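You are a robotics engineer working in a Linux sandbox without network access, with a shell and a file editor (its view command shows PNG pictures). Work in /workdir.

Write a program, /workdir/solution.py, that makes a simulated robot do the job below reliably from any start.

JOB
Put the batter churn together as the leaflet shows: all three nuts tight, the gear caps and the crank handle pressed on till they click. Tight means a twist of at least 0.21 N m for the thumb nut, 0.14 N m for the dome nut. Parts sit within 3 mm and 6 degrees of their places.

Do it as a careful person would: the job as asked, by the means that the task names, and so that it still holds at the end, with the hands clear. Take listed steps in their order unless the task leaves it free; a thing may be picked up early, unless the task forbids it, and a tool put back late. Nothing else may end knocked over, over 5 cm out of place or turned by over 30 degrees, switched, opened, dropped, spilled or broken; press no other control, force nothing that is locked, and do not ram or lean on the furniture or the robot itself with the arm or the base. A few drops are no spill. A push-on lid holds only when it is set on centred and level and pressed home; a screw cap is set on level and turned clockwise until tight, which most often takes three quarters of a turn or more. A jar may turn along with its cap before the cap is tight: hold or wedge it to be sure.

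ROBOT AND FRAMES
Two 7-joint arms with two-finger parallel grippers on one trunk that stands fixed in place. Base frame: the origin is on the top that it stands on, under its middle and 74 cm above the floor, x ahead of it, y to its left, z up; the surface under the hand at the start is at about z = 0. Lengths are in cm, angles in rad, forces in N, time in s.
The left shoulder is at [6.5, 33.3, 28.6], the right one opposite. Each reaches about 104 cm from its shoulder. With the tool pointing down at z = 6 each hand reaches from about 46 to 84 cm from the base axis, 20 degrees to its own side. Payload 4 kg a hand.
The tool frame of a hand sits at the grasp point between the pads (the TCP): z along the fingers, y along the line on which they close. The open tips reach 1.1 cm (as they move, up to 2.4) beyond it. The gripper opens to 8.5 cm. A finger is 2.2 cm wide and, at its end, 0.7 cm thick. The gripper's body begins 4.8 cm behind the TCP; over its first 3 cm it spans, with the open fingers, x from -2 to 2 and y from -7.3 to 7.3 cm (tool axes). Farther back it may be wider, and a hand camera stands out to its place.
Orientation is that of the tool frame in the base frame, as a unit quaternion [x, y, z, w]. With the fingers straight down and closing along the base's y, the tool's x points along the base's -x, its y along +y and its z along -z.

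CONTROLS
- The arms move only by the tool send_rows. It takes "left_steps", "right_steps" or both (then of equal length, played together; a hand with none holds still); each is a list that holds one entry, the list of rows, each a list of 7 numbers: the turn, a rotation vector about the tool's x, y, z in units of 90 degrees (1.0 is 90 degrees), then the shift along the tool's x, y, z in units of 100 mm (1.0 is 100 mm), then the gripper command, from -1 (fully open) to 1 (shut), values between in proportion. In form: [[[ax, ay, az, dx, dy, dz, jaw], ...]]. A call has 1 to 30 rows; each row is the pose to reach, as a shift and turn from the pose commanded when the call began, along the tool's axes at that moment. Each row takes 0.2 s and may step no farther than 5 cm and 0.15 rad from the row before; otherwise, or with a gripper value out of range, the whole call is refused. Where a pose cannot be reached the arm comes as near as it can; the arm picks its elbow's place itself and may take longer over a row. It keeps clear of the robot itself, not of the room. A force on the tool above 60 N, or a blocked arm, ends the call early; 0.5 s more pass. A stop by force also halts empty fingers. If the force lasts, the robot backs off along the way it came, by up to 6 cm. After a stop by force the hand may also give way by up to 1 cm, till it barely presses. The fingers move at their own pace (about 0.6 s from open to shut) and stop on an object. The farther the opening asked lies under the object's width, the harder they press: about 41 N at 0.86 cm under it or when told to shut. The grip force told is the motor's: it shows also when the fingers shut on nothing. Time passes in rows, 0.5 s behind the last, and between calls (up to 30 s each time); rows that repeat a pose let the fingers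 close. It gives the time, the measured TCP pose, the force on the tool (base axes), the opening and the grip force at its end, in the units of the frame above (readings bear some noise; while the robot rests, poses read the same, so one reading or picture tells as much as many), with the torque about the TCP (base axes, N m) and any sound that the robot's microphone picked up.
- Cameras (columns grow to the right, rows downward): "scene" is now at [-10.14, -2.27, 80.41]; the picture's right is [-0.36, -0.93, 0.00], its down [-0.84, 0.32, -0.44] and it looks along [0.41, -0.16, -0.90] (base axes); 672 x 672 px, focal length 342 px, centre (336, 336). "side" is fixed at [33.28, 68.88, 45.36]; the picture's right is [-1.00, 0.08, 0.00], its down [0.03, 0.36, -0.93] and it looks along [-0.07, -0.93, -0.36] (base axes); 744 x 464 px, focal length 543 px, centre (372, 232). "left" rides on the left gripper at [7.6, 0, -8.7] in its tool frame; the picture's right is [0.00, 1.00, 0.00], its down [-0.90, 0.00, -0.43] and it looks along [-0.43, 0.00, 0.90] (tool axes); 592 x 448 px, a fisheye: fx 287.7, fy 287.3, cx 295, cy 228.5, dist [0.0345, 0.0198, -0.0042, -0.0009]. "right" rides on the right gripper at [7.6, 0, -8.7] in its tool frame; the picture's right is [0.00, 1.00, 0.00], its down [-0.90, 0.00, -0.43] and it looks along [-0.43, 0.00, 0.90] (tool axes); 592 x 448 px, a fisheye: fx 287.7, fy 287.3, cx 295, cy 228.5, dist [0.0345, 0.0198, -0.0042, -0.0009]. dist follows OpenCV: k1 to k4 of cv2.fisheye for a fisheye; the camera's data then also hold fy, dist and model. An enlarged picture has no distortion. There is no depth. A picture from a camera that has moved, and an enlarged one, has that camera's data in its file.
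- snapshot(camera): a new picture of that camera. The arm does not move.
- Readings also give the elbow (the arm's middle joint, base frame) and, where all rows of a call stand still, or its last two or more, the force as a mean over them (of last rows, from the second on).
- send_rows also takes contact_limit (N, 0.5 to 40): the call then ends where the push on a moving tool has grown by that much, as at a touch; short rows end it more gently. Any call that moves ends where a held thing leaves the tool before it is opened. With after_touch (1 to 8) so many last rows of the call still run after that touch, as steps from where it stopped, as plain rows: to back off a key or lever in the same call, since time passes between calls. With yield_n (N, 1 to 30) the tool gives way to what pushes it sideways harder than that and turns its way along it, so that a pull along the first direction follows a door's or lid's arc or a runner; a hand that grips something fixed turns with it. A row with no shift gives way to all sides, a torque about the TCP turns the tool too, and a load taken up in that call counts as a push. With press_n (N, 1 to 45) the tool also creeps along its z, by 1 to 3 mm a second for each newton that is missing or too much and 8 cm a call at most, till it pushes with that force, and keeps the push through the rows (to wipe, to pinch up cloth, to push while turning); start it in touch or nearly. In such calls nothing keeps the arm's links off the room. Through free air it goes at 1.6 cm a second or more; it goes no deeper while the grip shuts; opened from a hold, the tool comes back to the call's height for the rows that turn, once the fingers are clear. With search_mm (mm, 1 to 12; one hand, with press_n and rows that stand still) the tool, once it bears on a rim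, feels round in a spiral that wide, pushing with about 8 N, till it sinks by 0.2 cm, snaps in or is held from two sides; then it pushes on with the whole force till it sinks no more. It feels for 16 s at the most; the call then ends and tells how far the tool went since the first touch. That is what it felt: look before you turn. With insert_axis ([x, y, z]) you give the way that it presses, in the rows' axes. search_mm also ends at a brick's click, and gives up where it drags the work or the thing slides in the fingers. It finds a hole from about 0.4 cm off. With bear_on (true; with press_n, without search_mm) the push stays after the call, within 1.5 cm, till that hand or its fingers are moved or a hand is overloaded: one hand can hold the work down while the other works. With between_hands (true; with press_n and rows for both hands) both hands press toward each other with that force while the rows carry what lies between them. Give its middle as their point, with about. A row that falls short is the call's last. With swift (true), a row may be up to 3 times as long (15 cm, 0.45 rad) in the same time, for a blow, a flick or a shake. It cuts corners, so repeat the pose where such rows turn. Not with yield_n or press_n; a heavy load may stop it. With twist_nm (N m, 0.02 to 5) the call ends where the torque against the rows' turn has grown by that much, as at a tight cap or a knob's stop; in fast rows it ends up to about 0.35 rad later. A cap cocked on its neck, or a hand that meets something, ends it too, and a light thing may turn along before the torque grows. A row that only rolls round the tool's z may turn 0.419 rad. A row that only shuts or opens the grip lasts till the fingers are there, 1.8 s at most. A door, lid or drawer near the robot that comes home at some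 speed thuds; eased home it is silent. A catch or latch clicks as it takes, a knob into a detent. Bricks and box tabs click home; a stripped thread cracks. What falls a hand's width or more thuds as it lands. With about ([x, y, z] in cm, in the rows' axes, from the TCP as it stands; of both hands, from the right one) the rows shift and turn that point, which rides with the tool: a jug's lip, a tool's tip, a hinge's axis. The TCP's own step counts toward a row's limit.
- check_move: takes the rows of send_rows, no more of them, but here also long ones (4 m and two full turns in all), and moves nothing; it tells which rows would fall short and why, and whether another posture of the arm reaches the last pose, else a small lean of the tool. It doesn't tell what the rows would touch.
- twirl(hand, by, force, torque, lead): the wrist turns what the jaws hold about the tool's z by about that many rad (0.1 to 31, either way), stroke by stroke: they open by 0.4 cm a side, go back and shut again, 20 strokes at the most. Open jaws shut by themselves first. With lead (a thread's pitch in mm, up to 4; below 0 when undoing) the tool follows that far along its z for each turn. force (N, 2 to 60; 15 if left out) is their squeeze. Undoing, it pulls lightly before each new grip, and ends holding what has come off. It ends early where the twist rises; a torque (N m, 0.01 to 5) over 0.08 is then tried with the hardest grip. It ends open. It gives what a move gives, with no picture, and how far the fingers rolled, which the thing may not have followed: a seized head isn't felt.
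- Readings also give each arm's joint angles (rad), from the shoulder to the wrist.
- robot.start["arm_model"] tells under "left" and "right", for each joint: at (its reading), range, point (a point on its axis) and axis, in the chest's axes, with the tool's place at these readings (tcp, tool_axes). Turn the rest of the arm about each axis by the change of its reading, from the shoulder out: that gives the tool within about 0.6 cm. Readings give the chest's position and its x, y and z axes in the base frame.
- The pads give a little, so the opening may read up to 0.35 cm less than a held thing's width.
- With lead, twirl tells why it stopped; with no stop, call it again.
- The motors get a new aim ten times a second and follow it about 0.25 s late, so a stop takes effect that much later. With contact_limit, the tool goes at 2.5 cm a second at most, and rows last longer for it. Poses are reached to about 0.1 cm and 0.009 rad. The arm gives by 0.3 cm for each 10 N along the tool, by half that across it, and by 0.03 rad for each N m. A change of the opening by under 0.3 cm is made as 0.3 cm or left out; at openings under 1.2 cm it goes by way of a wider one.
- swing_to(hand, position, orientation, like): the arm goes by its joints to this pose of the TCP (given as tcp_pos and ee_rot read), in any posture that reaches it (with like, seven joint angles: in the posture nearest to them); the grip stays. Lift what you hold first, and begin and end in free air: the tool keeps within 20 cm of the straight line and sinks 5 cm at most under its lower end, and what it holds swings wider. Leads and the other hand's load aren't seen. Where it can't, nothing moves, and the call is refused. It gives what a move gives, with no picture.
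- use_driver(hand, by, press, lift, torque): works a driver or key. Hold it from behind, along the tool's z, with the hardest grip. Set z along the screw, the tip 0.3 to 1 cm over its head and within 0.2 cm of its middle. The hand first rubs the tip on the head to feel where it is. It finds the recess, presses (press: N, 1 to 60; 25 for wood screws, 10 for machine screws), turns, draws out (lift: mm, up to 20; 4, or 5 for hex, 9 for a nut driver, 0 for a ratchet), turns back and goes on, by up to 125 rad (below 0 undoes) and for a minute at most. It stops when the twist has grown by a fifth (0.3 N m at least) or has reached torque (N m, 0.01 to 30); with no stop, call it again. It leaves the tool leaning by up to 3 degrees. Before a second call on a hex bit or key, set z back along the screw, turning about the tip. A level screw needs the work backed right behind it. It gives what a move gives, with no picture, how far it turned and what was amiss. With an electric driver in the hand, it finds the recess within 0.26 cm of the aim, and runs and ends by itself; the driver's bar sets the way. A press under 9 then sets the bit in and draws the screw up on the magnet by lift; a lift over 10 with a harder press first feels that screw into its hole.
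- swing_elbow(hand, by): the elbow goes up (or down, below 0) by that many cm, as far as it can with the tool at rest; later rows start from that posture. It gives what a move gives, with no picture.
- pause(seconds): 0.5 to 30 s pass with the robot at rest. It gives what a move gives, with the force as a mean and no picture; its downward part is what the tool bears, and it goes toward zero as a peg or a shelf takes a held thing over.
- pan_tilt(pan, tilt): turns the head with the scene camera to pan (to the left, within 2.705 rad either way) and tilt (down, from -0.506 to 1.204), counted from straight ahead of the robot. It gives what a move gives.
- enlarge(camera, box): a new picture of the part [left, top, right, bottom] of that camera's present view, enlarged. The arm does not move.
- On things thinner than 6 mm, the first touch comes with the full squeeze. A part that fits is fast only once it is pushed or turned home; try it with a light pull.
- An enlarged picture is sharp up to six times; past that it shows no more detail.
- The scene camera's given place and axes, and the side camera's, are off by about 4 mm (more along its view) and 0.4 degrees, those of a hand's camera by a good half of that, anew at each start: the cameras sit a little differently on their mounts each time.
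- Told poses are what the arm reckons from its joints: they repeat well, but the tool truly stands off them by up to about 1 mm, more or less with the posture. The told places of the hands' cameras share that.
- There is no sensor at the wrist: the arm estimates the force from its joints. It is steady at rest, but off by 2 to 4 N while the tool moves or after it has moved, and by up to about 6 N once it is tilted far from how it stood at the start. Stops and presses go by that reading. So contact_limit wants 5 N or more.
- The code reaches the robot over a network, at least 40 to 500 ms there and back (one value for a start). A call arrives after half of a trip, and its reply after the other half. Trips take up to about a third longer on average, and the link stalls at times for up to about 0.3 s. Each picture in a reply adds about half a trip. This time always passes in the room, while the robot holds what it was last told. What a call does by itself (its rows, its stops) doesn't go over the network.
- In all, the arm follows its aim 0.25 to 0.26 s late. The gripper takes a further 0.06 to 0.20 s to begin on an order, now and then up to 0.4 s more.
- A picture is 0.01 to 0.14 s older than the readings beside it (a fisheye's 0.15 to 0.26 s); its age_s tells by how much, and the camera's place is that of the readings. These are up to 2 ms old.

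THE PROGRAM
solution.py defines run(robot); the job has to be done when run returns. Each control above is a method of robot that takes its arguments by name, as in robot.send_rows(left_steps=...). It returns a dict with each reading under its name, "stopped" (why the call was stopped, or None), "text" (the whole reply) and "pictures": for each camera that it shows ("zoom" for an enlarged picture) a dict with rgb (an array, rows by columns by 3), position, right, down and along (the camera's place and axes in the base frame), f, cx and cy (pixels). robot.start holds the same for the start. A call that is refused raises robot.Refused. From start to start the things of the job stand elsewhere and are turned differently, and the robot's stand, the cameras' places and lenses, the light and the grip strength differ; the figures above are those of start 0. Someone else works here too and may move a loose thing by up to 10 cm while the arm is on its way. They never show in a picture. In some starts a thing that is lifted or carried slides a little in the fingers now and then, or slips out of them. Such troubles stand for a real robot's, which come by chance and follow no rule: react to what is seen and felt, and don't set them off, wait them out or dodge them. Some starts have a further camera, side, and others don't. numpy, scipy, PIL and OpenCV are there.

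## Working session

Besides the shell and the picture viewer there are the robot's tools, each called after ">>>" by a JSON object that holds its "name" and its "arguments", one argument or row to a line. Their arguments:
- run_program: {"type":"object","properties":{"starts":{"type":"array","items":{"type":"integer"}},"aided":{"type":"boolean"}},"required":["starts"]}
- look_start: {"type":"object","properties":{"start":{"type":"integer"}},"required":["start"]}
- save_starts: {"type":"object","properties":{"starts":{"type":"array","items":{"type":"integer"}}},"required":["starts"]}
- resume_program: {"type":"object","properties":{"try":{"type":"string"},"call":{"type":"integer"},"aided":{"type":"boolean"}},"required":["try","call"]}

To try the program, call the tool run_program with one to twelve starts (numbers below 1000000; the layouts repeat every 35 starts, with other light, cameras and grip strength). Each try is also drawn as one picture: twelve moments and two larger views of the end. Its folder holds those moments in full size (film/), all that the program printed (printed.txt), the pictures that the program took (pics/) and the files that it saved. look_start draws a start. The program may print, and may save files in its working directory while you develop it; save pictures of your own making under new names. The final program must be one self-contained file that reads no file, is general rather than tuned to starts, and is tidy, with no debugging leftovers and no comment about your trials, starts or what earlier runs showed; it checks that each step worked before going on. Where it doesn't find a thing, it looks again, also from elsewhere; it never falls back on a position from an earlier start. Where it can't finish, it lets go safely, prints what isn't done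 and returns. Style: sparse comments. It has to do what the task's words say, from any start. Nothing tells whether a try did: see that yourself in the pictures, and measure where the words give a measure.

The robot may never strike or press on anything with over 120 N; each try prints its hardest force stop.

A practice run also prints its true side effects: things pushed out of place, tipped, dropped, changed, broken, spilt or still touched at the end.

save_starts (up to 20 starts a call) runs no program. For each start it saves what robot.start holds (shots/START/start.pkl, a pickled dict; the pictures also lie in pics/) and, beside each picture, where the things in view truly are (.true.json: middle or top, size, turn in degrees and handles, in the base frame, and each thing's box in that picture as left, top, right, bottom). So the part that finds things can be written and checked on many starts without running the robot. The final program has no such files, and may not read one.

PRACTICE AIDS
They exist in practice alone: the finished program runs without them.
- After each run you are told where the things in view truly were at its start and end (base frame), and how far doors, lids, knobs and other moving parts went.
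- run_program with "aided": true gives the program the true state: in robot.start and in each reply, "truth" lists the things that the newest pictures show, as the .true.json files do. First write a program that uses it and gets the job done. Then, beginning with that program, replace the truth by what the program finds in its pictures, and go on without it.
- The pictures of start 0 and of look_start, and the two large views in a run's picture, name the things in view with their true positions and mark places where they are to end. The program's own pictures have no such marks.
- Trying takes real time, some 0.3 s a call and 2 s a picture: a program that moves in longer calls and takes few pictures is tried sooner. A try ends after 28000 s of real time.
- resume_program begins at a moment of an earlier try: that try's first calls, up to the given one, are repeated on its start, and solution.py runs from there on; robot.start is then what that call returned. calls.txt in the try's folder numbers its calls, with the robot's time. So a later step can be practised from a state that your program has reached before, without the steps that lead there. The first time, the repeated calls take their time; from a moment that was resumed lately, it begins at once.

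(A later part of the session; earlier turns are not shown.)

```bash
cd /workdir; ls; wc -l src/*.py; cat build.sh; cat src/a_geometry.py src/b_shapes.py
```

```text
__pycache__
build.sh
ed.py
lg.sh
lib.py
m1.py
m2.py
m3.py
mont.py
off.py
pics
runs
shots
solution.py
src
src_bak1
start0
t1.py
tr.py
    96 src/a_geometry.py
   305 src/b_shapes.py
   266 src/c_vision.py
   197 src/d_arm.py
   241 src/e_world.py
   116 src/f_plan.py
   138 src/g_robot.py
   370 src/h_job.py
   134 src/i_run.py
    39 src/x_job.py
    39 src/x_job0.py
    76 src/x_lib.py
    11 src/x_test.py
    79 src/z_debug.py
  2107 total
cd /workdir; cat src/[a-i]_*.py "$@" src/z_debug.py > solution.py; python -c "import ast;ast.parse(open('solution.py').read())"
"""Assembles the batter churn with two arms and their hand cameras. Lengths in cm, angles in rad."""
import collections
import itertools

import cv2
import numpy as np
from scipy.sparse.csgraph import dijkstra
from scipy.spatial import ConvexHull, cKDTree
from scipy.spatial.transform import Rotation

PI = np.pi
X, Y, UP = np.eye(3)


class Trouble(Exception):
    """A step did not work out."""


class Lost(Trouble):
    """A thing has to be looked for."""

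    def __init__(self, thing, how):
        super().__init__(f"the {thing.kind.name} {how}")
        self.thing = thing


# ---------------------------------------------------------------- poses

def wrap(angle, period=2 * PI):
    return (angle + period / 2) % period - period / 2


def unit(v):
    return v / (np.linalg.norm(v, axis=-1, keepdims=True) + 1e-12)


def frame(position=(0, 0, 0), axes=None):
    pose = np.eye(4)
    pose[:3, 3] = position
    if axes is not None:
        pose[:3, :3] = axes
    return pose


def shift(x=0.0, y=0.0, z=0.0):
    return frame((x, y, z))


def turn(axis, angle):
    return frame(axes=cv2.Rodrigues(np.asarray(axis, float) * angle)[0])


def twist(six):
    return frame(six[:3], cv2.Rodrigues(np.array(six[3:6], float))[0])


def six_of(pose):
    return np.r_[pose[:3, 3], Rotation.from_matrix(pose[:3, :3]).as_rotvec()]


def inverse(pose):
    return frame(-pose[:3, :3].T @ pose[:3, 3], pose[:3, :3].T)


def apply(pose, points):
    return np.asarray(points, float) @ pose[:3, :3].T + pose[:3, 3]


def upright(position, yaw=0.0):
    return frame(position) @ turn(UP, yaw)


def along(position, z_axis, x_hint):
    z = unit(np.asarray(z_axis, float))
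    y = unit(np.cross(z, x_hint))
    return frame(position, np.column_stack([np.cross(y, z), y, z]))


def yaw_of(pose):
    return np.arctan2(pose[1, 0], pose[0, 0])


def tilt_of(pose):
    return np.arccos(np.clip(pose[2, 2], -1, 1))


def heading(angle):
    return np.array([np.cos(angle), np.sin(angle), 0.0])


def apart(a, b):
    return np.linalg.norm(np.asarray(a)[:2] - np.asarray(b)[:2])


DOWN = frame(axes=np.diag([1.0, -1.0, -1.0]))


# ---------------------------------------------------------------- shapes

# How a face differs from what lies beside it, as a direction in log RGB.
ANY = (0, 0, 0)
LIGHT = (0.58, 0.58, 0.58)
DARK = (-0.58, -0.58, -0.58)
RED = (0.8, -0.6, -0.2)
GREEN = (-0.9, 0.7, 0.2)
BRASS = (0.4, 0.4, -0.8)
PALE = (-0.7, 0.2, 0.7)
UNSEEN = (np.nan,) * 3


def ring(radius, count=24):
    angles = np.arange(count) * 2 * PI / count
    return radius * np.column_stack([np.cos(angles), np.sin(angles)])


def oblong(half_x, half_y, corner=0.0):
    if not corner:
        return np.array([(1, 1), (-1, 1), (-1, -1), (1, -1)]) * (half_x, half_y)
    return np.array([oblong(half_x - corner, half_y - corner)[k] + corner * heading((k + j / 4) * PI / 2)[:2]
                     for k in range(4) for j in range(5)])


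def toothed(root, tip, count):
    steps = ((-0.29, root), (-0.16, tip), (0.16, tip), (0.29, root))
    return np.array([radius * heading((k + part) * 2 * PI / count)[:2] for k in range(count) for part, radius in steps])


def lifted(outline, z, at=(0, 0)):
    return np.column_stack([outline + at, np.full(len(outline), float(z))])


class Shape:
    """A rigid thing as edges to look for, convex solids that hide edges, and points to keep clear of.

    An edge row holds a point, its tangent, the normals of its two faces, and
    its contrast as an outline and as a crease.
    """

    def __init__(self, spacing=0.25):
        self.spacing = spacing
        self.edges = np.zeros((0, 6, 3))
        self.cloud = np.zeros((0, 3))
        self.cones = []
        self.solids = []

    def edge(self, a, b, face, other, outline=ANY, crease=ANY):
        count = max(1, int(np.linalg.norm(b - a) / self.spacing))
        rows = [(a + (b - a) * (k + 1) / (count + 1), unit(b - a), face, other, outline, crease) for k in range(count)]
        self.edges = np.concatenate([self.edges, np.array(rows, float)])
        return self

    def rim(self, outline, z, at=(0, 0), tones=(ANY, ANY), hole=False, under=False, slope=0.0):
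        corners = lifted(outline, z, at)
        for a, b in zip(corners, np.roll(corners, -1, 0)):
            side = unit(np.cross(b - a, UP)) * (-1 if hole else 1)
            self.edge(a, b, -UP if under else UP, unit(side + slope * UP), *tones)
        return self

    def circle(self, radius, z, at=(0, 0), **options):
        count = int(np.clip(2 * PI * radius / self.spacing, 16, 72))
        return self.rim(ring(radius / np.cos(PI / count), count), z, at, **options)

    def solid(self, corners):
        hull = ConvexHull(corners)
        self.solids.append(np.unique(hull.equations.round(4), axis=0))
        points = []
        for a, b, c in corners[hull.simplices]:
            n = int(max(np.linalg.norm(b - a), np.linalg.norm(c - a), np.linalg.norm(c - b)) / (3 * self.spacing)) + 1
            i, j = np.triu_indices(n + 1)
            points.append(a + np.outer(i, b - a) / n + np.outer(n - j, c - a) / n)
        points = np.concatenate(points)
        keep = np.unique(np.round(points / (2 * self.spacing)), axis=0, return_index=True)[1]
        self.cloud = np.concatenate([self.cloud, points[keep]])
        return self

    def slab(self, outline, z0, z1, at=(0, 0)):
        return self.solid(np.concatenate([lifted(outline, z0, at), lifted(outline, z1, at)]))

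    def tube(self, a, b, radius):
        length = np.linalg.norm(np.subtract(b, a))
        rings = [lifted(ring(share * radius, 10), z) for share, z in
                 ((0.6, -0.9 * radius), (1.03, -0.3 * radius), (1.03, length + 0.3 * radius), (0.6, length + 0.9 * radius))]
        return self.solid(apply(along(a, np.subtract(b, a), (1, 0.3, 0.1)), np.concatenate(rings)))

    def prism(self, outline, z0, z1, at=(0, 0), tone=ANY, crease=LIGHT, base=True, uprights=False):
        self.slab(outline, z0, z1, at).rim(outline, z1, at, (tone, crease))
        if base:
            self.rim(outline, z0, at, (tone, UNSEEN), under=True)
        if uprights:
            low = lifted(outline, z0, at)
            sides = unit(np.cross(np.roll(low, -1, 0) - low, UP))
            for corner, face, other in zip(low, sides, np.roll(sides, 1, 0)):
                self.edge(corner, corner + (z1 - z0) * UP, face, other, tone, UNSEEN)
        return self

    def rod(self, a, b, r0, r1, tone=ANY):
        self.cones.append((np.array(a, float), np.array(b, float), r0, r1, tone))
        return self

    def cone(self, z0, z1, r0, r1=None, at=(0, 0), tone=ANY, top=LIGHT, base=True, sides=True):
        r1 = r0 if r1 is None else r1
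        slope = (r0 - r1) / (z1 - z0)
        self.solid(np.concatenate([lifted(ring(r0, 16), z0, at), lifted(ring(r1, 16), z1, at)]))
        if sides:
            self.rod((*at, z0), (*at, z1), r0, r1, tone)
        if top is not None:
            self.circle(r1, z1, at, tones=(tone, top), slope=slope)
        if base:
            self.circle(r0, z0, at, tones=(tone, ANY), under=True, slope=slope)
        return self

    def moved(self, pose):
        copy = Shape(self.spacing)
        copy.edges = self.edges.copy()
        copy.edges[:, 0] = apply(pose, self.edges[:, 0])
        copy.edges[:, 1:4] = self.edges[:, 1:4] @ pose[:3, :3].T
        copy.cloud = apply(pose, self.cloud)
        copy.cones = [(apply(pose, a), apply(pose, b), *rest) for a, b, *rest in self.cones]
        copy.solids = [planes @ inverse(pose) for planes in self.solids]
        return copy

    def __add__(self, other):
        both = Shape(self.spacing)
        both.edges = np.concatenate([self.edges, other.edges])
        both.cloud = np.concatenate([self.cloud, other.cloud])
        both.cones, both.solids = self.cones + other.cones, self.solids + other.solids
        return both

    def hides(self, points, eye, inset=0.03):
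        hidden = np.zeros(len(points), bool)
        for planes in self.solids:
            depth = points @ planes[:, :3].T + planes[:, 3] + inset
            rate = (eye - points) @ planes[:, :3].T
            cross = -depth / np.where(abs(rate) < 1e-9, 1e-9, rate)
            enter = np.where(rate <= -1e-9, cross, 0).max(1)
            leave = np.where(rate > -1e-9, cross, 1).min(1)
            hidden |= enter < leave
        return hidden

    def seen_from(self, eye):
        """Rows of point, tangent, outward direction and contrast for the edges that show."""
        point, tangent, face, other, outline, crease = self.edges.transpose(1, 0, 2)
        sight = unit(eye - point)
        first, second = (face * sight).sum(1), (other * sight).sum(1)
        both = ((first > 0) & (second > 0))[:, None]
        tone = np.where(both & (second > 0.06)[:, None], crease, outline)
        rows = [np.stack([point, tangent, np.where(both, other, face + other), tone], 1)[(first > 0) | (second > 0)]]
        for a, b, r0, r1, tone in self.cones:
            length, axis = np.linalg.norm(b - a), unit(b - a)
            rise = (eye - a) @ axis
            across = eye - a - rise * axis
            cosine = (r0 + (r1 - r0) * rise / length) / (np.linalg.norm(across) + 1e-9)
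            if abs(cosine) > 0.95:
                continue
            count = max(1, int(length / self.spacing))
            for sign in (1, -1):
                out = cosine * unit(across) + sign * np.sqrt(1 - cosine ** 2) * np.cross(axis, unit(across))
                start, run = a + r0 * out, b - a + (r1 - r0) * out
                rows.append(np.array([(start + run * (k + 1) / (count + 1), unit(run), out, tone) for k in range(count)]))
        rows = np.concatenate(rows)
        rows = rows[~np.isnan(rows[:, 3, 0])]
        return rows[~self.hides(rows[:, 0], eye)]


# Places on the foot, and on the bridge as counted from the middle of its top.
POST_X, FOOT_TOP, BOWL_Z, BRIDGE_TOP, STUD_TOP = 10.8, 1.2, 1.4, 11.4, 12.5
BEATER_X, SLOT_X, GEAR_Z, CAP_Z, CRANK_Z, DOME_Z, PIN_TOP = 3.4, 6.3, 0.7, 2.5, 4.1, 5.3, 6.2
CRANK_REACH, CRANK_THICK = 5.75, 1.1
SMALL_TEETH, LARGE_TEETH = 16, 29
TRAY_TOP, LEAFLET_DEPTH = 0.4, 21.0


def pin_shape(radius, length, chamfer):
    shape = Shape(0.1).cone(0, length - 1.3 * chamfer, radius, top=None, base=False)
    return shape.cone(length - 1.3 * chamfer, length, radius, radius - chamfer, top=ANY, base=False, sides=False)


def stud_shape():
    return pin_shape(0.4, STUD_TOP - BRIDGE_TOP, 0.1)


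def spindle_tip_shape():
    return pin_shape(0.3, PIN_TOP - DOME_Z, 0.1)


def foot_shape():
    shape = Shape(0.6).prism(oblong(13, 7.5, 2.5), 0, FOOT_TOP, tone=RED, crease=UNSEEN, base=False)
    for x in (POST_X, -POST_X):
        post = Shape(0.15).circle(1.0, 10.2, (x, 0), tones=(PALE, PALE)).slab(ring(0.4, 8), 10.2, STUD_TOP - 0.1, (x, 0))
        shape = shape + post.circle(0.3, STUD_TOP, (x, 0)) + Shape(0.3).slab(ring(1.0, 16), FOOT_TOP, 10.2, (x, 0))
    return shape


def bowl_shape():
    shape = Shape(0.5).circle(8.24, 7.6, slope=-9).circle(5.84, 0.22, tones=(ANY, ANY))
    for k in range(16):
        a, b = heading(k * PI / 8), heading((k + 1) * PI / 8)
        shape.solid(np.array([r * side + z * UP for side in (a, b) for r, z in ((7.3, 2), (7.4, 2), (8.0, 7.5), (8.2, 7.5))]))
    return shape


def bridge_shape():
    shape = Shape(0.7).prism(oblong(12.5, 2.7, 1.3), -1.2, 0, tone=RED, crease=UNSEEN)
    fine = Shape(0.25).cone(0, GEAR_Z, 0.9, tone=PALE, top=PALE, base=False, sides=False)
    fine.slab(ring(0.4, 12), GEAR_Z, DOME_Z).slab(ring(0.3, 8), DOME_Z, PIN_TOP - 0.1).circle(0.2, PIN_TOP)
    for sign in (1, -1):
        fine.circle(0.475, 0, (sign * POST_X, 0), tones=(ANY, LIGHT), hole=True)
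        fine.circle(1.65, 0, (sign * BEATER_X, 0), tones=(RED, LIGHT), hole=True)
        fine.rim(oblong(0.76, 0.28), 0, (sign * SLOT_X, 0), (ANY, LIGHT), hole=True)
    return fine + shape


def thumb_nut_shape():
    knurl = ring(1, 48) * np.tile((1.39, 1.3), 24)[:, None]
    shape = Shape(0.1).rim(knurl, 1.12, tones=(BRASS, UNSEEN)).rim(knurl, 0.02, tones=(BRASS, UNSEEN), under=True)
    return shape.circle(0.43, 1.2, tones=(ANY, LIGHT), hole=True) + Shape(0.2).slab(ring(1.32, 16), 0, 1.2)


def wiper_shape():
    head = Shape(0.2).prism(oblong(0.87, 0.79, 0.2), 0.05, 1.92, tone=GREEN, crease=UNSEEN, uprights=True)
    blade = Shape(0.3).prism(oblong(0.6, 0.2), -6.9, 0.1, tone=GREEN, crease=UNSEEN, base=False, uprights=True)
    return head + blade + Shape(0.05).slab(oblong(0.5, 0.15), -7.4, -7.3).rim(oblong(0.5, 0.15), -7.4, tones=(GREEN, UNSEEN), under=True)


def beater_shape():
    shape = Shape(0.22).cone(0, 0.7, 1.9, top=ANY).cone(-0.95, 0, 1.6, top=None, base=False)
    shape.cone(-1.2, -0.95, 1.43, 1.6, top=None).cone(-3.3, -1.2, 0.25, top=None, base=False)
    shape.prism(oblong(0.325, 0.325), 0.7, CAP_Z, crease=ANY, base=False, uprights=True)
    return shape.cone(CAP_Z, 3.15, 0.28, top=ANY, base=False)


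def cage_shape():
    shape = Shape(0.4)
    wire = ((0.3, -3.3), (1.35, -4.9), (1.35, -7.5), (0.85, -8.5), (0, -8.75))
    for k in range(4):
        bends = [r * heading(k * PI / 2) + z * UP for r, z in wire]
        for a, b in zip(bends[:3], bends[1:]):
            shape.rod(a, b, 0.08, 0.08)
        shape.cloud = np.concatenate([shape.cloud, bends])
    return shape


def small_gear_shape():
    shape = Shape(0.1).rim(oblong(0.4, 0.4), 1.8, tones=(LIGHT, LIGHT), hole=True)
    shape.rim(toothed(1.11, 1.28, SMALL_TEETH), 1.8, tones=(ANY, LIGHT))
    return shape + Shape(0.2).slab(ring(1.12, 16), 0, 1.8)


def large_gear_shape():
    shape = Shape(0.2).slab(ring(2.1, 20), 0, 1.4).rim(toothed(2.09, 2.26, LARGE_TEETH), 1.4, tones=(ANY, LIGHT))
    shape.cone(1.4, 3.4, 1.25, top=ANY, base=False).prism(oblong(0.74, 0.74), 3.4, 4.5, base=False)
    return shape + Shape(0.12).circle(0.44, 4.5, tones=(LIGHT, LIGHT), hole=True)


def cap_shape():
    shape = Shape(0.15).cone(0, 1.0, 0.8, tone=DARK, top=UNSEEN)
    return shape.cone(1.0, 1.3, 0.8, 0.5, tone=DARK, base=False)


def crank_shape():
    half = [(6.7, 0.35), (6.05, 0.9), (0.8, 1.5), (-0.8, 1.5), (-1.5, 0.8)]
    outline = np.array(half + [(x, -y) for x, y in half[::-1]])
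    shape = Shape(0.25).prism(outline, 0, CRANK_THICK, tone=RED, crease=UNSEEN)
    shape.slab(ring(0.33, 12), CRANK_THICK, 2.4, (CRANK_REACH, 0)).circle(0.27, 2.5, (CRANK_REACH, 0))
    return shape + Shape(0.15).rim(oblong(0.8, 0.8), CRANK_THICK, tones=(RED, LIGHT), hole=True)


def dome_nut_shape():
    return Shape(0.2).cone(0, 1.2, 1.25, top=ANY).cone(1.2, 1.8, 1.25, 0.8, top=ANY, base=False)


def handle_shape():
    shape = Shape(0.2).cone(0, 1.7, 0.9, 1.05, tone=DARK, top=None).cone(1.7, 2.55, 1.05, 1.24, tone=DARK, top=UNSEEN, base=False)
    return shape.cone(2.55, 3.3, 1.24, 1.11, tone=DARK, base=False).slab(ring(0.4, 8), 3.3, 3.6)


def tray_shape():
    shape = Shape(0.7).rim(oblong(14.5, 8.3, 1.0), 0.8, tones=(PALE, PALE))
    shape.cloud = shape.edges[:, 0] * (0.99, 0.98, 1.15)
    return shape


def rack_shape():
    shape = Shape(0.3).slab(oblong(12, 2.75), 0, 4.0) + Shape(1.0).rim(oblong(12, 2.75), 4.0)
    for x in (-9.4, -2.2):
        shape.circle(1.6, 4.0, (x, 0), tones=(LIGHT, LIGHT), hole=True)
    return shape


def leaflet_shape():
    corners = np.array([(0, 21.2, 0.1), (0, -21.2, 0.1), (15.4, -21.2, 26.9), (15.4, 21.2, 26.9)])
    shape, face = Shape(0.6), unit(np.array([-26.8, 0, 15.4]))
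    shape.solid(np.r_[corners, corners[2:] + 3 * X, corners[:2] + LEAFLET_DEPTH * X])
    for a, b in ((corners[0], corners[1]), (corners[1], corners[1:3].mean(0)), (corners[::3].mean(0), corners[0])):
        shape.edge(a, b, face, unit(np.cross(face, a - b)), PALE, PALE)
    return shape


def mast_shape():
    shape = Shape(0.8).slab(ring(5.8, 12), 0, 9).slab(oblong(8, 2.8), 8.5, 12.5)
    return shape.tube((-0.6, 0, 13), (-16.5, 0, 73), 2.5).tube((-16, 0, 77), (-13, 0, 85), 8)
```

```bash
cd /workdir; cat src/c_vision.py src/d_arm.py
```

```text
# ---------------------------------------------------------------- seeing

CAMERA_LEAN = 0.4447
MOUNT = frame((7.57, 0, -8.7)) @ turn(Y, -CAMERA_LEAN) @ turn(UP, PI / 2)


def tip_reach(opening):
    return 2.4 - 5.7 * (1 - np.sqrt(1 - ((opening / 2 - 0.5) / 5.7) ** 2))


def hand_boxes(opening):
    """The gripper as boxes (low corner, high corner) in the tool frame, for one side of y."""
    gap, tip = opening / 2, tip_reach(opening)
    return np.array([
        [(-1.1, gap, tip - 1.8), (1.1, gap + 0.8, tip)],
        [(-1.15, gap, tip - 3.8), (1.15, gap + 1.5, tip - 1.8)],
        [(-1.95, gap * 0.8, tip - 5.5), (1.95, gap + 2.9, tip - 3.8)],
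        [(-2.0, 0, -8.0), (2.0, 4.9 + gap * 0.57, min(tip - 5.5, -4.8))],
        [(-3.2, 0, -14.0), (3.2, 3.8, -7.0)],
        [(-5.8, 0, -11.5), (-3.0, 1.8, -7.0)],
        [(3.0, 0, -12.0), (9.7, 1.6, -7.6)],
        [(0.0, 0, -15.8), (8.2, 4.7, -12.3)]])


def finger_shape(opening):
    shape = Shape()
    for (low, high), flip in itertools.product(hand_boxes(opening)[:5], (1, -1)):
        shape.solids.append(np.column_stack([np.r_[np.eye(3), -np.eye(3)] * (1, flip, 1), np.r_[-high, low]]))
    return shape


class View:
    """A hand camera's picture with the place it was taken from."""

    def __init__(self, picture, tool, mount, opening, arms=None):
        self.rgb, self.tool, self.opening = np.ascontiguousarray(picture["rgb"]), tool, opening
        self.focal = np.array([picture["f"], picture.get("fy", picture["f"])])
        self.centre = np.array([picture["cx"], picture["cy"]])
        self.bend = picture["dist"] if picture.get("model") == "fisheye" else None
        self.size = np.array(self.rgb.shape[1::-1])
        self.smooth = cv2.GaussianBlur(self.rgb.astype(np.float32), (0, 0), 0.8)
        self.cache = {}
        self.pose = tool @ mount
        self.screen = finger_shape(opening).moved(tool) + (arms or Shape())

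    @property
    def eye(self):
        return self.pose[:3, 3]

    def pixels(self, local):
        if self.bend is None:
            return self.centre + self.focal * local[..., :2] / np.maximum(local[..., 2:], 0.1)
        radius = np.linalg.norm(local[..., :2], axis=-1, keepdims=True) + 1e-9
        angle = np.arctan2(radius, local[..., 2:])
        return self.centre + self.focal * local[..., :2] / radius * angle * np.polyval([*self.bend[::-1], 1], angle ** 2)

    def project(self, points):
        return self.pixels(apply(inverse(self.pose), points))

    def shows(self, points, margin=4):
        uv = self.project(points)
        inside = ((uv > margin) & (uv < self.size - 1 - margin)).all(1)
        if self.bend is not None:
            inside &= np.linalg.norm(uv - self.centre, axis=1) < 315 - margin
        inside[inside] = ~self.screen.hides(points[inside], self.eye, -0.06)
        return inside

    def scale(self, point):
        """Pixels per cm at a point."""
        local = apply(inverse(self.pose), point)
        distance = np.linalg.norm(local)
        return self.focal[0] / distance * (max(local[2] / distance, 0.5) ** -1.5 if self.bend is None else 1)

    def slopes(self, blur):
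        level = int(np.clip(np.round(np.log2(max(blur, 1e-3) / 1.1)), 0, 4))
        if level not in self.cache:
            image = self.smooth
            for _ in range(level):
                image = cv2.pyrDown(image)
            image = cv2.GaussianBlur(np.log(image + 14), (0, 0), 0.8)
            self.cache[level] = [cv2.Sobel(image, -1, dx, 1 - dx, scale=0.4) for dx in (1, 0)]
        return 2 ** level, self.cache[level]

    def sight(self, shape, pose, cover=None):
        """The shape's edge points that show here, with their normals in the picture and their contrast."""
        rows = shape.seen_from(apply(inverse(pose), self.eye))
        points = apply(pose, rows[:, 0])
        keep = self.shows(points)
        if cover is not None:
            keep &= ~cover.hides(points, self.eye, -0.04)
        rows = rows[keep]
        uv, ahead, out = (self.project(apply(pose, rows[:, 0] + 0.01 * step)) for step in (0, rows[:, 1], rows[:, 2]))
        normal = unit(ahead - uv)[:, ::-1] * (1, -1)
        normal *= np.where(((out - uv) * normal).sum(1) < 0, -1, 1)[:, None]
        return rows[:, 0], uv, normal, rows[:, 3]

    def nearest_edges(self, uv, normal, tone, reach):
        """How far along each normal the best edge lies, and how strong it is."""
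        steps = np.arange(-reach - 1.5, reach + 1.6, 0.5)
        line = uv[:, None] + normal[:, None] * steps[:, None]
        profile = sum(sample(self.smooth, line + k * (normal[:, ::-1] * (1, -1))[:, None]) for k in (-1.5, 0, 1.5)) / 3
        level = cv2.blur(profile, (11, 1), borderType=cv2.BORDER_REPLICATE)[:, 2:-2] + 14
        strength = contrast((profile[:, :-4] - profile[:, 4:]) / level, tone[:, None])
        steps, rows = steps[2:-2], np.arange(len(uv))
        peaks = (strength[:, 1:-1] >= strength[:, :-2]) & (strength[:, 1:-1] >= strength[:, 2:])
        merit = peaks * np.sqrt(np.maximum(strength[:, 1:-1], 0)) * np.exp(-0.5 * (steps[1:-1] / (0.6 * reach)) ** 2)
        k = merit.argmax(1) + 1
        before, peak, after = strength[rows, k - 1], strength[rows, k], strength[rows, k + 1]
        offset = steps[k] + 0.25 * np.clip((before - after) / np.minimum(before - 2 * peak + after, -1e-9), -1, 1)
        return offset, peak * peaks[rows, k - 1]


def sample(image, uv):
    uv = uv.astype(np.float32)
    return cv2.remap(image, uv[..., 0], uv[..., 1], cv2.INTER_LINEAR, borderMode=cv2.BORDER_REPLICATE)


def contrast(step, tone):
    return np.where(tone.any(-1), (step * tone).sum(-1), 0.8 * np.linalg.norm(step, axis=-1))


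def lattice(reach, step, axes=(X, Y)):
    ticks = np.arange(-int(reach / step), int(reach / step) + 1) * step
    return np.array(list(itertools.product(ticks, repeat=len(axes)))) @ np.array(axes)


def scan(shape, views, poses, offsets, step, cover=None, keep=3):
    """Tries each pose at each offset; returns the few that match the edges in the views best."""
    results = []
    for pose in poses:
        total, count = np.zeros(len(offsets)), 6
        for view in views:
            points, _, normal, tone = view.sight(shape, pose, cover)
            if not len(points):
                continue
            some = np.unique(np.linspace(0, len(points) - 1, 120).astype(int))
            points, normal, tone = apply(pose, points[some]), normal[some].astype(np.float32), tone[some]
            shrink, (across, down) = view.slopes(0.7 * step * view.scale(pose[:3, 3]))
            uv = view.project(points + offsets[:, None]) / shrink
            across, down = sample(across, uv), sample(down, uv)
            outward = contrast(-across * normal[:, :1] - down * normal[:, 1:], tone.astype(np.float32))
            sideways = 0.8 * np.linalg.norm(across * normal[:, 1:] - down * normal[:, :1], axis=-1)
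            total += np.tanh((outward - 0.7 * sideways) / 0.2).sum(1)
            count += len(points)
        for _ in range(min(keep, 2)):
            best = total.argmax()
            results.append((total[best] / count, frame(offsets[best]) @ pose))
            total[np.linalg.norm(offsets - offsets[best], axis=1) < 2.5 * step] = -1e9
    return [pose for _, pose in sorted(results, key=lambda result: -result[0])[:keep]]


def matches(shape, view, pose, reach, cover=None):
    """Model points with the picture's edge points that belong to them."""
    points, uv, normal, tone = view.sight(shape, pose, cover)
    if not len(points):
        return points, uv, normal, np.zeros(0)
    offset, strength = view.nearest_edges(uv, normal, tone, reach)
    return points, uv + normal * offset[:, None], normal, np.clip((strength - 0.025) / 0.06, 0, 1)


def solve(misses, values, spread, weight, softness, rounds=3):
    """Robust least squares on pixel misses, with the values drawn toward zero by their spread."""
    for _ in range(rounds):
        miss = misses(values)
        slope = np.column_stack([(misses(values + 1e-4 * step) - miss) / 1e-4 for step in np.eye(len(values))])
        trust = 0.25 * weight / (1 + (miss / softness) ** 2) / max(softness, 1) ** 2
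        normal = slope.T @ (slope * trust[:, None]) + np.diag(spread ** -2.0)
        values = values - np.linalg.solve(normal, slope.T @ (trust * miss) + values / spread ** 2)
    return values, np.linalg.inv(normal)


class Fit:
    """A shape's pose refined on the edges in some views, with the share of its edges that were found."""

    def __init__(self, shape, views, pose, spread, reach=0.25, cover=None, prior=None):
        prior = pose if prior is None else prior
        spread, values = np.array(spread, float), six_of(inverse(prior) @ pose)
        self.pose, self.score, self.count, self.doubt = pose, 0.0, 0, spread
        for share in (1, 0.7, 0.45, 0.3, 0.15, 0.1):
            reaches = [max(2.5, share * reach * view.scale(self.pose[:3, 3])) for view in views]
            found = [matches(shape, view, self.pose, r, cover) for view, r in zip(views, reaches)]
            weight = np.concatenate([match[3] for match in found])
            if len(weight) < 8:
                return

            def misses(values):
                placed = prior @ twist(values)
                return np.concatenate([((view.project(apply(placed, points)) - uv) * normal).sum(1)
                                       for view, (points, uv, normal, _) in zip(views, found)])

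            values, doubt = solve(misses, values, spread, weight, max(0.8, np.mean(reaches) / 4), 2)
            self.pose, self.doubt = prior @ twist(values), np.sqrt(np.diag(doubt))
        slack = np.concatenate([np.full(len(match[3]), np.hypot(0.9, 0.012 * view.scale(self.pose[:3, 3])))
                                for view, match in zip(views, found)])
        self.count = len(weight)
        self.score = (weight * np.exp(-0.5 * (misses(values) / slack) ** 2)).sum() / (self.count + 4)


def locate(shape, views, poses, offsets, step, spread, cover=None, keep=3):
    starts = scan(shape, views, poses, offsets, step, cover, keep)
    return max((Fit(shape, views, start, spread, 1.8 * step, cover) for start in starts), key=lambda fit: fit.score)



class Map:
    """One picture as seen from above, in brightness, redness and blueness against the table's wood."""
    CELL, HEIGHT = 0.3, 1.0
    XS, YS = np.arange(-6, 76, CELL), np.arange(-88, 80, CELL)
    POINTS = np.stack(np.broadcast_arrays(XS[:, None], YS, HEIGHT), -1)

    def __init__(self, view):
        self.view = view
        self.valid = view.shows(self.POINTS.reshape(-1, 3)).reshape(self.POINTS.shape[:2])
        red, green, blue = np.log(sample(view.smooth, view.project(self.POINTS)) + 6).transpose(2, 0, 1)
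        tones = np.stack([green, red - green, blue - green], -1)
        seen = tones[self.valid]
        self.tones = tones - np.median(seen[seen[:, 2] < np.percentile(seen[:, 2], 20)], 0)
        self.tray = np.zeros_like(self.valid)

    def ground(self, cells):
        """The colour that prevails round each of these cells."""
        cells = cells & self.valid
        tones = np.where(cells[..., None], self.tones, np.median(self.tones[cells], 0) if cells.any() else 0)
        coarse = np.clip(tones[::3, ::3] * 60 + 128, 0, 255).astype(np.uint8)
        return (cv2.resize(cv2.medianBlur(coarse, 9), cells.shape[::-1]) - 128.0) / 60

    def share(self, colour):
        light, red, blue = self.tones.transpose(2, 0, 1)
        grey = ramp(blue, 0.08, 0.2) * ramp(red, -0.03, -0.13) * ramp(red, -0.48, -0.38)
        if colour in ("white", "black"):
            around = np.where(self.tray[..., None], self.ground(self.tray), self.ground(~self.tray))
            odd = ramp(np.linalg.norm((self.tones - around) * (1, 1.5, 1.5), axis=-1), 0.08, 0.3)
            return grey * odd * (ramp(light, -0.6, -0.3) if colour == "white" else ramp(light, -0.15, -0.45))
        return {"red": ramp(red, 0.15, 0.35), "green": ramp(red, -0.36, -0.48) * ramp(blue, 0.35, 0.25),
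                "brass": ramp(blue, -0.15, -0.35), "grey": grey, "wood": ramp(blue, 0.2, 0.1)}[colour]

    def patches(self, colour, half_x, half_y, free):
        """Poses of the patches of a colour and size that stand out in the free cells, the clearest first."""
        skip = 3 if half_x > 5 else 1
        share = np.where(self.valid & free, self.share(colour), 0.2 * ~self.valid)[::skip, ::skip].astype(np.float32)
        band, cell = min(half_y, 2.0), self.CELL * skip
        spots = lattice(np.hypot(half_x, half_y) + band, cell)
        yaws = [0.0] if half_x == half_y else np.arange(0, PI, PI / 24)
        levels = []
        for yaw in yaws:
            beyond = np.linalg.norm(np.maximum(abs(apply(turn(UP, -yaw), spots)[:, :2]) - (half_x - band, half_y - band), 0), axis=1)
            inside, around = beyond < band, (beyond > 1.2 * band) & (beyond < 2 * band)
            kernel = inside / inside.sum() - 0.8 * around / around.sum()
            levels.append(cv2.filter2D(share, -1, kernel.reshape(round(len(spots) ** 0.5), -1)))
        level, reach = np.max(levels, 0), 2 * int(1.5 * half_y / cell) + 3
        peaks = (level >= cv2.dilate(level, np.ones((reach, reach), np.uint8))) & (level > 0.3)
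        found = zip(level[peaks], self.POINTS[::skip, ::skip][peaks], np.argmax(levels, 0)[peaks])
        return [upright(point, yaws[k]) for _, point, k in sorted(found, key=lambda patch: -patch[0])]

    def right_edge(self):
        """The y at which the wood ends on the right, if that shows."""
        rows = self.valid & (self.XS[:, None] > 15) & (self.XS[:, None] < 65)
        wood = (self.share("wood") * rows).sum(0) / np.maximum(rows.sum(0), 1)
        rise = np.convolve(wood, np.r_[np.ones(6), 0, -np.ones(6)] / 6, "same")
        rise *= (np.roll(rows.sum(0), 7) > 25) & (self.YS < -38) & (self.YS > -86)
        return self.YS[rise.argmax()] if rise.max() > 0.55 else None


def ramp(values, none, full):
    return np.clip((values - none) / (full - none), 0, 1)

# ---------------------------------------------------------------- arms

MAST = mast_shape()


def box_distance(points, low, high):
    beyond = np.maximum(low - points, points - high)
    return np.linalg.norm(np.maximum(beyond, 0), axis=-1) + np.minimum(beyond.max(-1), 0)


def link_distance(points, a, b):
    share = np.clip((points - a) @ (b - a) / ((b - a) @ (b - a)), 0, 1)
    return np.linalg.norm(points - a - share[:, None] * (b - a), axis=1)


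class Linkage:
    """An arm as shoulder, elbow and wrist joints, sized from the robot's own model of it."""

    def __init__(self, model, chest):
        pose, points, axes = np.eye(4), [], []
        for at, point, axis in zip(model["at"], model["point"], model["axis"]):
            points.append(apply(pose, point) + chest)
            axes.append(pose[:3, :3] @ axis)
            pose = pose @ frame(point) @ turn(unit(np.array(axis)), -at) @ frame(-np.array(point))
        self.shoulder = np.r_[points[0][:2], points[1][2]]
        self.lengths = np.diff([points[1][2], points[3][2], points[5][2], (apply(pose, model["tcp"]) + chest)[2]])
        self.signs = np.round(np.sum(axes, axis=1))
        self.low, self.high = np.array(model["range"]).T

    def forward(self, joints):
        """The tool's pose, the elbow and the wrist."""
        a, pose, stops = joints * self.signs, frame(self.shoulder), []
        for k, length in enumerate(self.lengths):
            pose = pose @ turn(UP, a[2 * k]) @ turn(Y, a[2 * k + 1]) @ shift(z=length)
            stops.append(pose[:3, 3])
        return pose @ turn(UP, a[6] + PI), stops[0], stops[1]

    def solve(self, tool, roll_margin=0.2):
        """The elbow-up joint angles for a tool pose, or None."""
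        upper, lower, last = self.lengths
        wrist = tool[:3, 3] - last * tool[:3, 2] - self.shoulder
        span = np.linalg.norm(wrist)
        if not 15 < span < upper + lower - 1:
            return None
        swing = np.arctan2(wrist[1], wrist[0])
        lean = np.arctan2(np.hypot(*wrist[:2]), wrist[2]) - np.arccos((upper ** 2 + span ** 2 - lower ** 2) / (2 * upper * span))
        bend = PI - np.arccos((upper ** 2 + lower ** 2 - span ** 2) / (2 * upper * lower))
        rest = turn(Y, -lean - bend) @ turn(UP, -swing) @ tool @ turn(UP, PI)
        spin = np.arctan2(rest[1, 2], rest[0, 2]) if np.hypot(rest[0, 2], rest[1, 2]) > 0.02 else 0.0
        spin = wrap(spin, PI) if abs(spin) > 2.2 else spin
        rest = turn(UP, -spin) @ rest
        nod = np.arctan2(rest[0, 2], rest[2, 2])
        joints = np.array([swing, lean, 0, bend, spin, nod, yaw_of(turn(Y, -nod) @ rest)]) * self.signs
        margin = np.array([0.8, 0.1, 0, 0.06, 0.3, 0.08, roll_margin])
        if lean < -0.6 or (joints < self.low + margin).any() or (joints > self.high - margin).any():
            return None
        return joints

    def links(self, joints):
        """Capsules (end, end, radius) round the arm from its base to the gripper."""
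        tool, elbow, wrist = self.forward(joints)
        return [(self.shoulder * (1, 1, 0), self.shoulder - 8 * UP, 5.0), (self.shoulder, elbow, 6.0),
                (elbow, wrist, 5.2), (wrist, tool[:3, 3] - 17 * tool[:3, 2], 4.6)]

    def shape(self, joints, count=5):
        """The first links of the arm; the fifth is the gripper."""
        shape = Shape(0.8)
        for link in self.links(joints)[:count]:
            shape.tube(*link)
        if count == 5:
            shape = shape + Shape(0.8).slab(oblong(8, 7.3), -16, 2.4, (2, 0)).moved(self.forward(joints)[0])
        return shape


class Hand:
    def __init__(self, robot, side, readings):
        self.robot, self.side, self.readings = robot, side, readings
        self.other = None
        self.linkage = Linkage(robot.start["arm_model"][side], np.array(robot.start["chest position"]))
        self.lens = View(robot.start["pictures"][side], np.eye(4), MOUNT, 0)
        self.lens.screen = Shape()
        self.mount = MOUNT
        self.aim = self.pose
        self.jaw, self.spread = -1.0, 8.5
        self.load = None
        self.grip = None
        self.heard = ""
        self.still = False

    def read(self, name):
        return np.array(self.readings[f"{self.side}_{name}"], float)

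    @property
    def pose(self):
        return frame(self.read("tcp_pos"), Rotation.from_quat(self.read("ee_rot")).as_matrix())

    @property
    def joints(self):
        return self.read("joint angles")

    @property
    def opening(self):
        return float(self.read("grip_width"))

    @property
    def load_points(self):
        return None if self.load is None else apply(self.grip, self.load.kind.shape.cloud)

    @property
    def clicked(self):
        return "snap" in self.heard or "click" in self.heard

    def call(self, control, aim=None, **arguments):
        """Uses a control. The pose that the arm aims for is tracked, as it stops a little off it at random."""
        reply = getattr(self.robot, control)(**arguments)
        self.readings.update(reply)
        self.heard += reply["text"]
        self.still = False
        off = np.ones(6) if aim is None or reply["stopped"] else six_of(inverse(aim) @ self.pose)
        self.aim = aim if np.linalg.norm(off[:3]) < 0.3 and np.linalg.norm(off[3:]) < 0.03 else self.pose
        if self.load and self.opening < 0.5 * self.load.kind.width:
            thing, self.load = self.load, None
            thing.pose = self.pose @ self.grip
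            raise Lost(thing, "has slipped out of the fingers")
        return reply

    def rows(self, steps, **options):
        rows = [[*(step[3:] / (PI / 2)), *(step[:3] / 10), self.jaw] for step in np.array(steps, float)]
        aim = None if "press_n" in options else self.aim @ twist(steps[-1])
        return self.call("send_rows", aim, **{self.side + "_steps": [np.array(rows).tolist()]}, **options)

    def move(self, target, pace=2.5, **options):
        """Goes straight to a pose, by pace cm a row; with a contact limit, returns whether that ended it."""
        while True:
            way = six_of(inverse(self.aim) @ target)
            count = int(max(np.linalg.norm(way[:3]) / pace, np.linalg.norm(way[3:]) / 0.1)) + 1
            before = self.pose
            stopped = self.rows([way * (k + 1) / count for k in range(min(count, 30))], **options)["stopped"]
            if stopped and not options:
                raise Trouble("the hand was stopped on its way")
            if stopped or count <= 30 or np.allclose(before, self.pose, atol=0.05):
                return bool(stopped)

    def settle(self, target, within=0.04):
        """Comes down to a pose till it is met finely."""
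        for _ in range(4):
            way = [six_of(inverse(self.aim) @ shift(*offset) @ target) for offset in ((0.15, 0.15, 0.4), (0, 0, 0.3), (0, 0, 0))]
            self.rows([way[0], way[0], way[1], way[1], way[2]])
            miss = (self.pose[:3, 3] - target[:3, 3]) * (1, 1, 0)
            dbg('   #settle', (self.pose[:3, 3] - target[:3, 3]) * 10, six_of(inverse(self.pose) @ target)[3:] * 1000)
            if np.linalg.norm(miss) < within:
                break
            self.aim = frame(0.35 * miss) @ self.aim

    def swing(self, target, joints):
        try:
            reply = self.call("swing_to", target, hand=self.side, position=target[:3, 3].tolist(), like=joints.tolist(),
                              orientation=Rotation.from_matrix(target[:3, :3]).as_quat().tolist())
        except self.robot.Refused:
            return False
        if reply["stopped"] or np.linalg.norm(self.pose[:3, 3] - target[:3, 3]) > 1:
            raise Trouble("the arm was stopped on its way")
        return True

    def open(self, width):
        self.jaw, self.spread = float(np.clip(1 - width / 4.25, -1, 1)), width or self.spread
        self.rows([np.zeros(6)])

    def rest(self):
        if not self.still:
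            self.call("pause", self.aim, seconds=0.5)
            self.still = True

    def glance(self):
        self.rest()
        picture = self.robot.snapshot(camera=self.side)["pictures"][self.side]
        arms = self.linkage.shape(self.joints, 2) + self.other.linkage.shape(self.other.joints) + MAST
        return View(picture, self.pose, self.mount, self.opening, arms)

    def look(self, point, radius):
        """A picture of that much round a point, enlarged as far as it goes."""
        self.rest()
        local = apply(inverse(self.pose @ self.mount), point)
        half = max(48, self.lens.focal[0] * np.arctan(radius / np.linalg.norm(local)))
        if half > 100 and half + np.linalg.norm(self.lens.pixels(local) - self.lens.centre) > 200:
            return self.glance()
        middle = np.clip(self.lens.pixels(local), half, self.lens.size - half)
        box = [int(edge) for edge in (*(middle - half), *(middle + half))]
        picture = self.robot.enlarge(camera=self.side, box=box)["pictures"]["zoom"]
        return View(picture, self.pose, self.mount, self.opening)

    def inspect(self, pose, spots):
        """Close looks at those spots of a thing that are in view."""
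        points = apply(pose, spots[:, :3])
        seen = self.lens.shows(apply(MOUNT @ inverse(self.pose @ self.mount), points), 10)
        return [self.look(point, radius) for point, radius in zip(points[seen], spots[seen, 3])]
```

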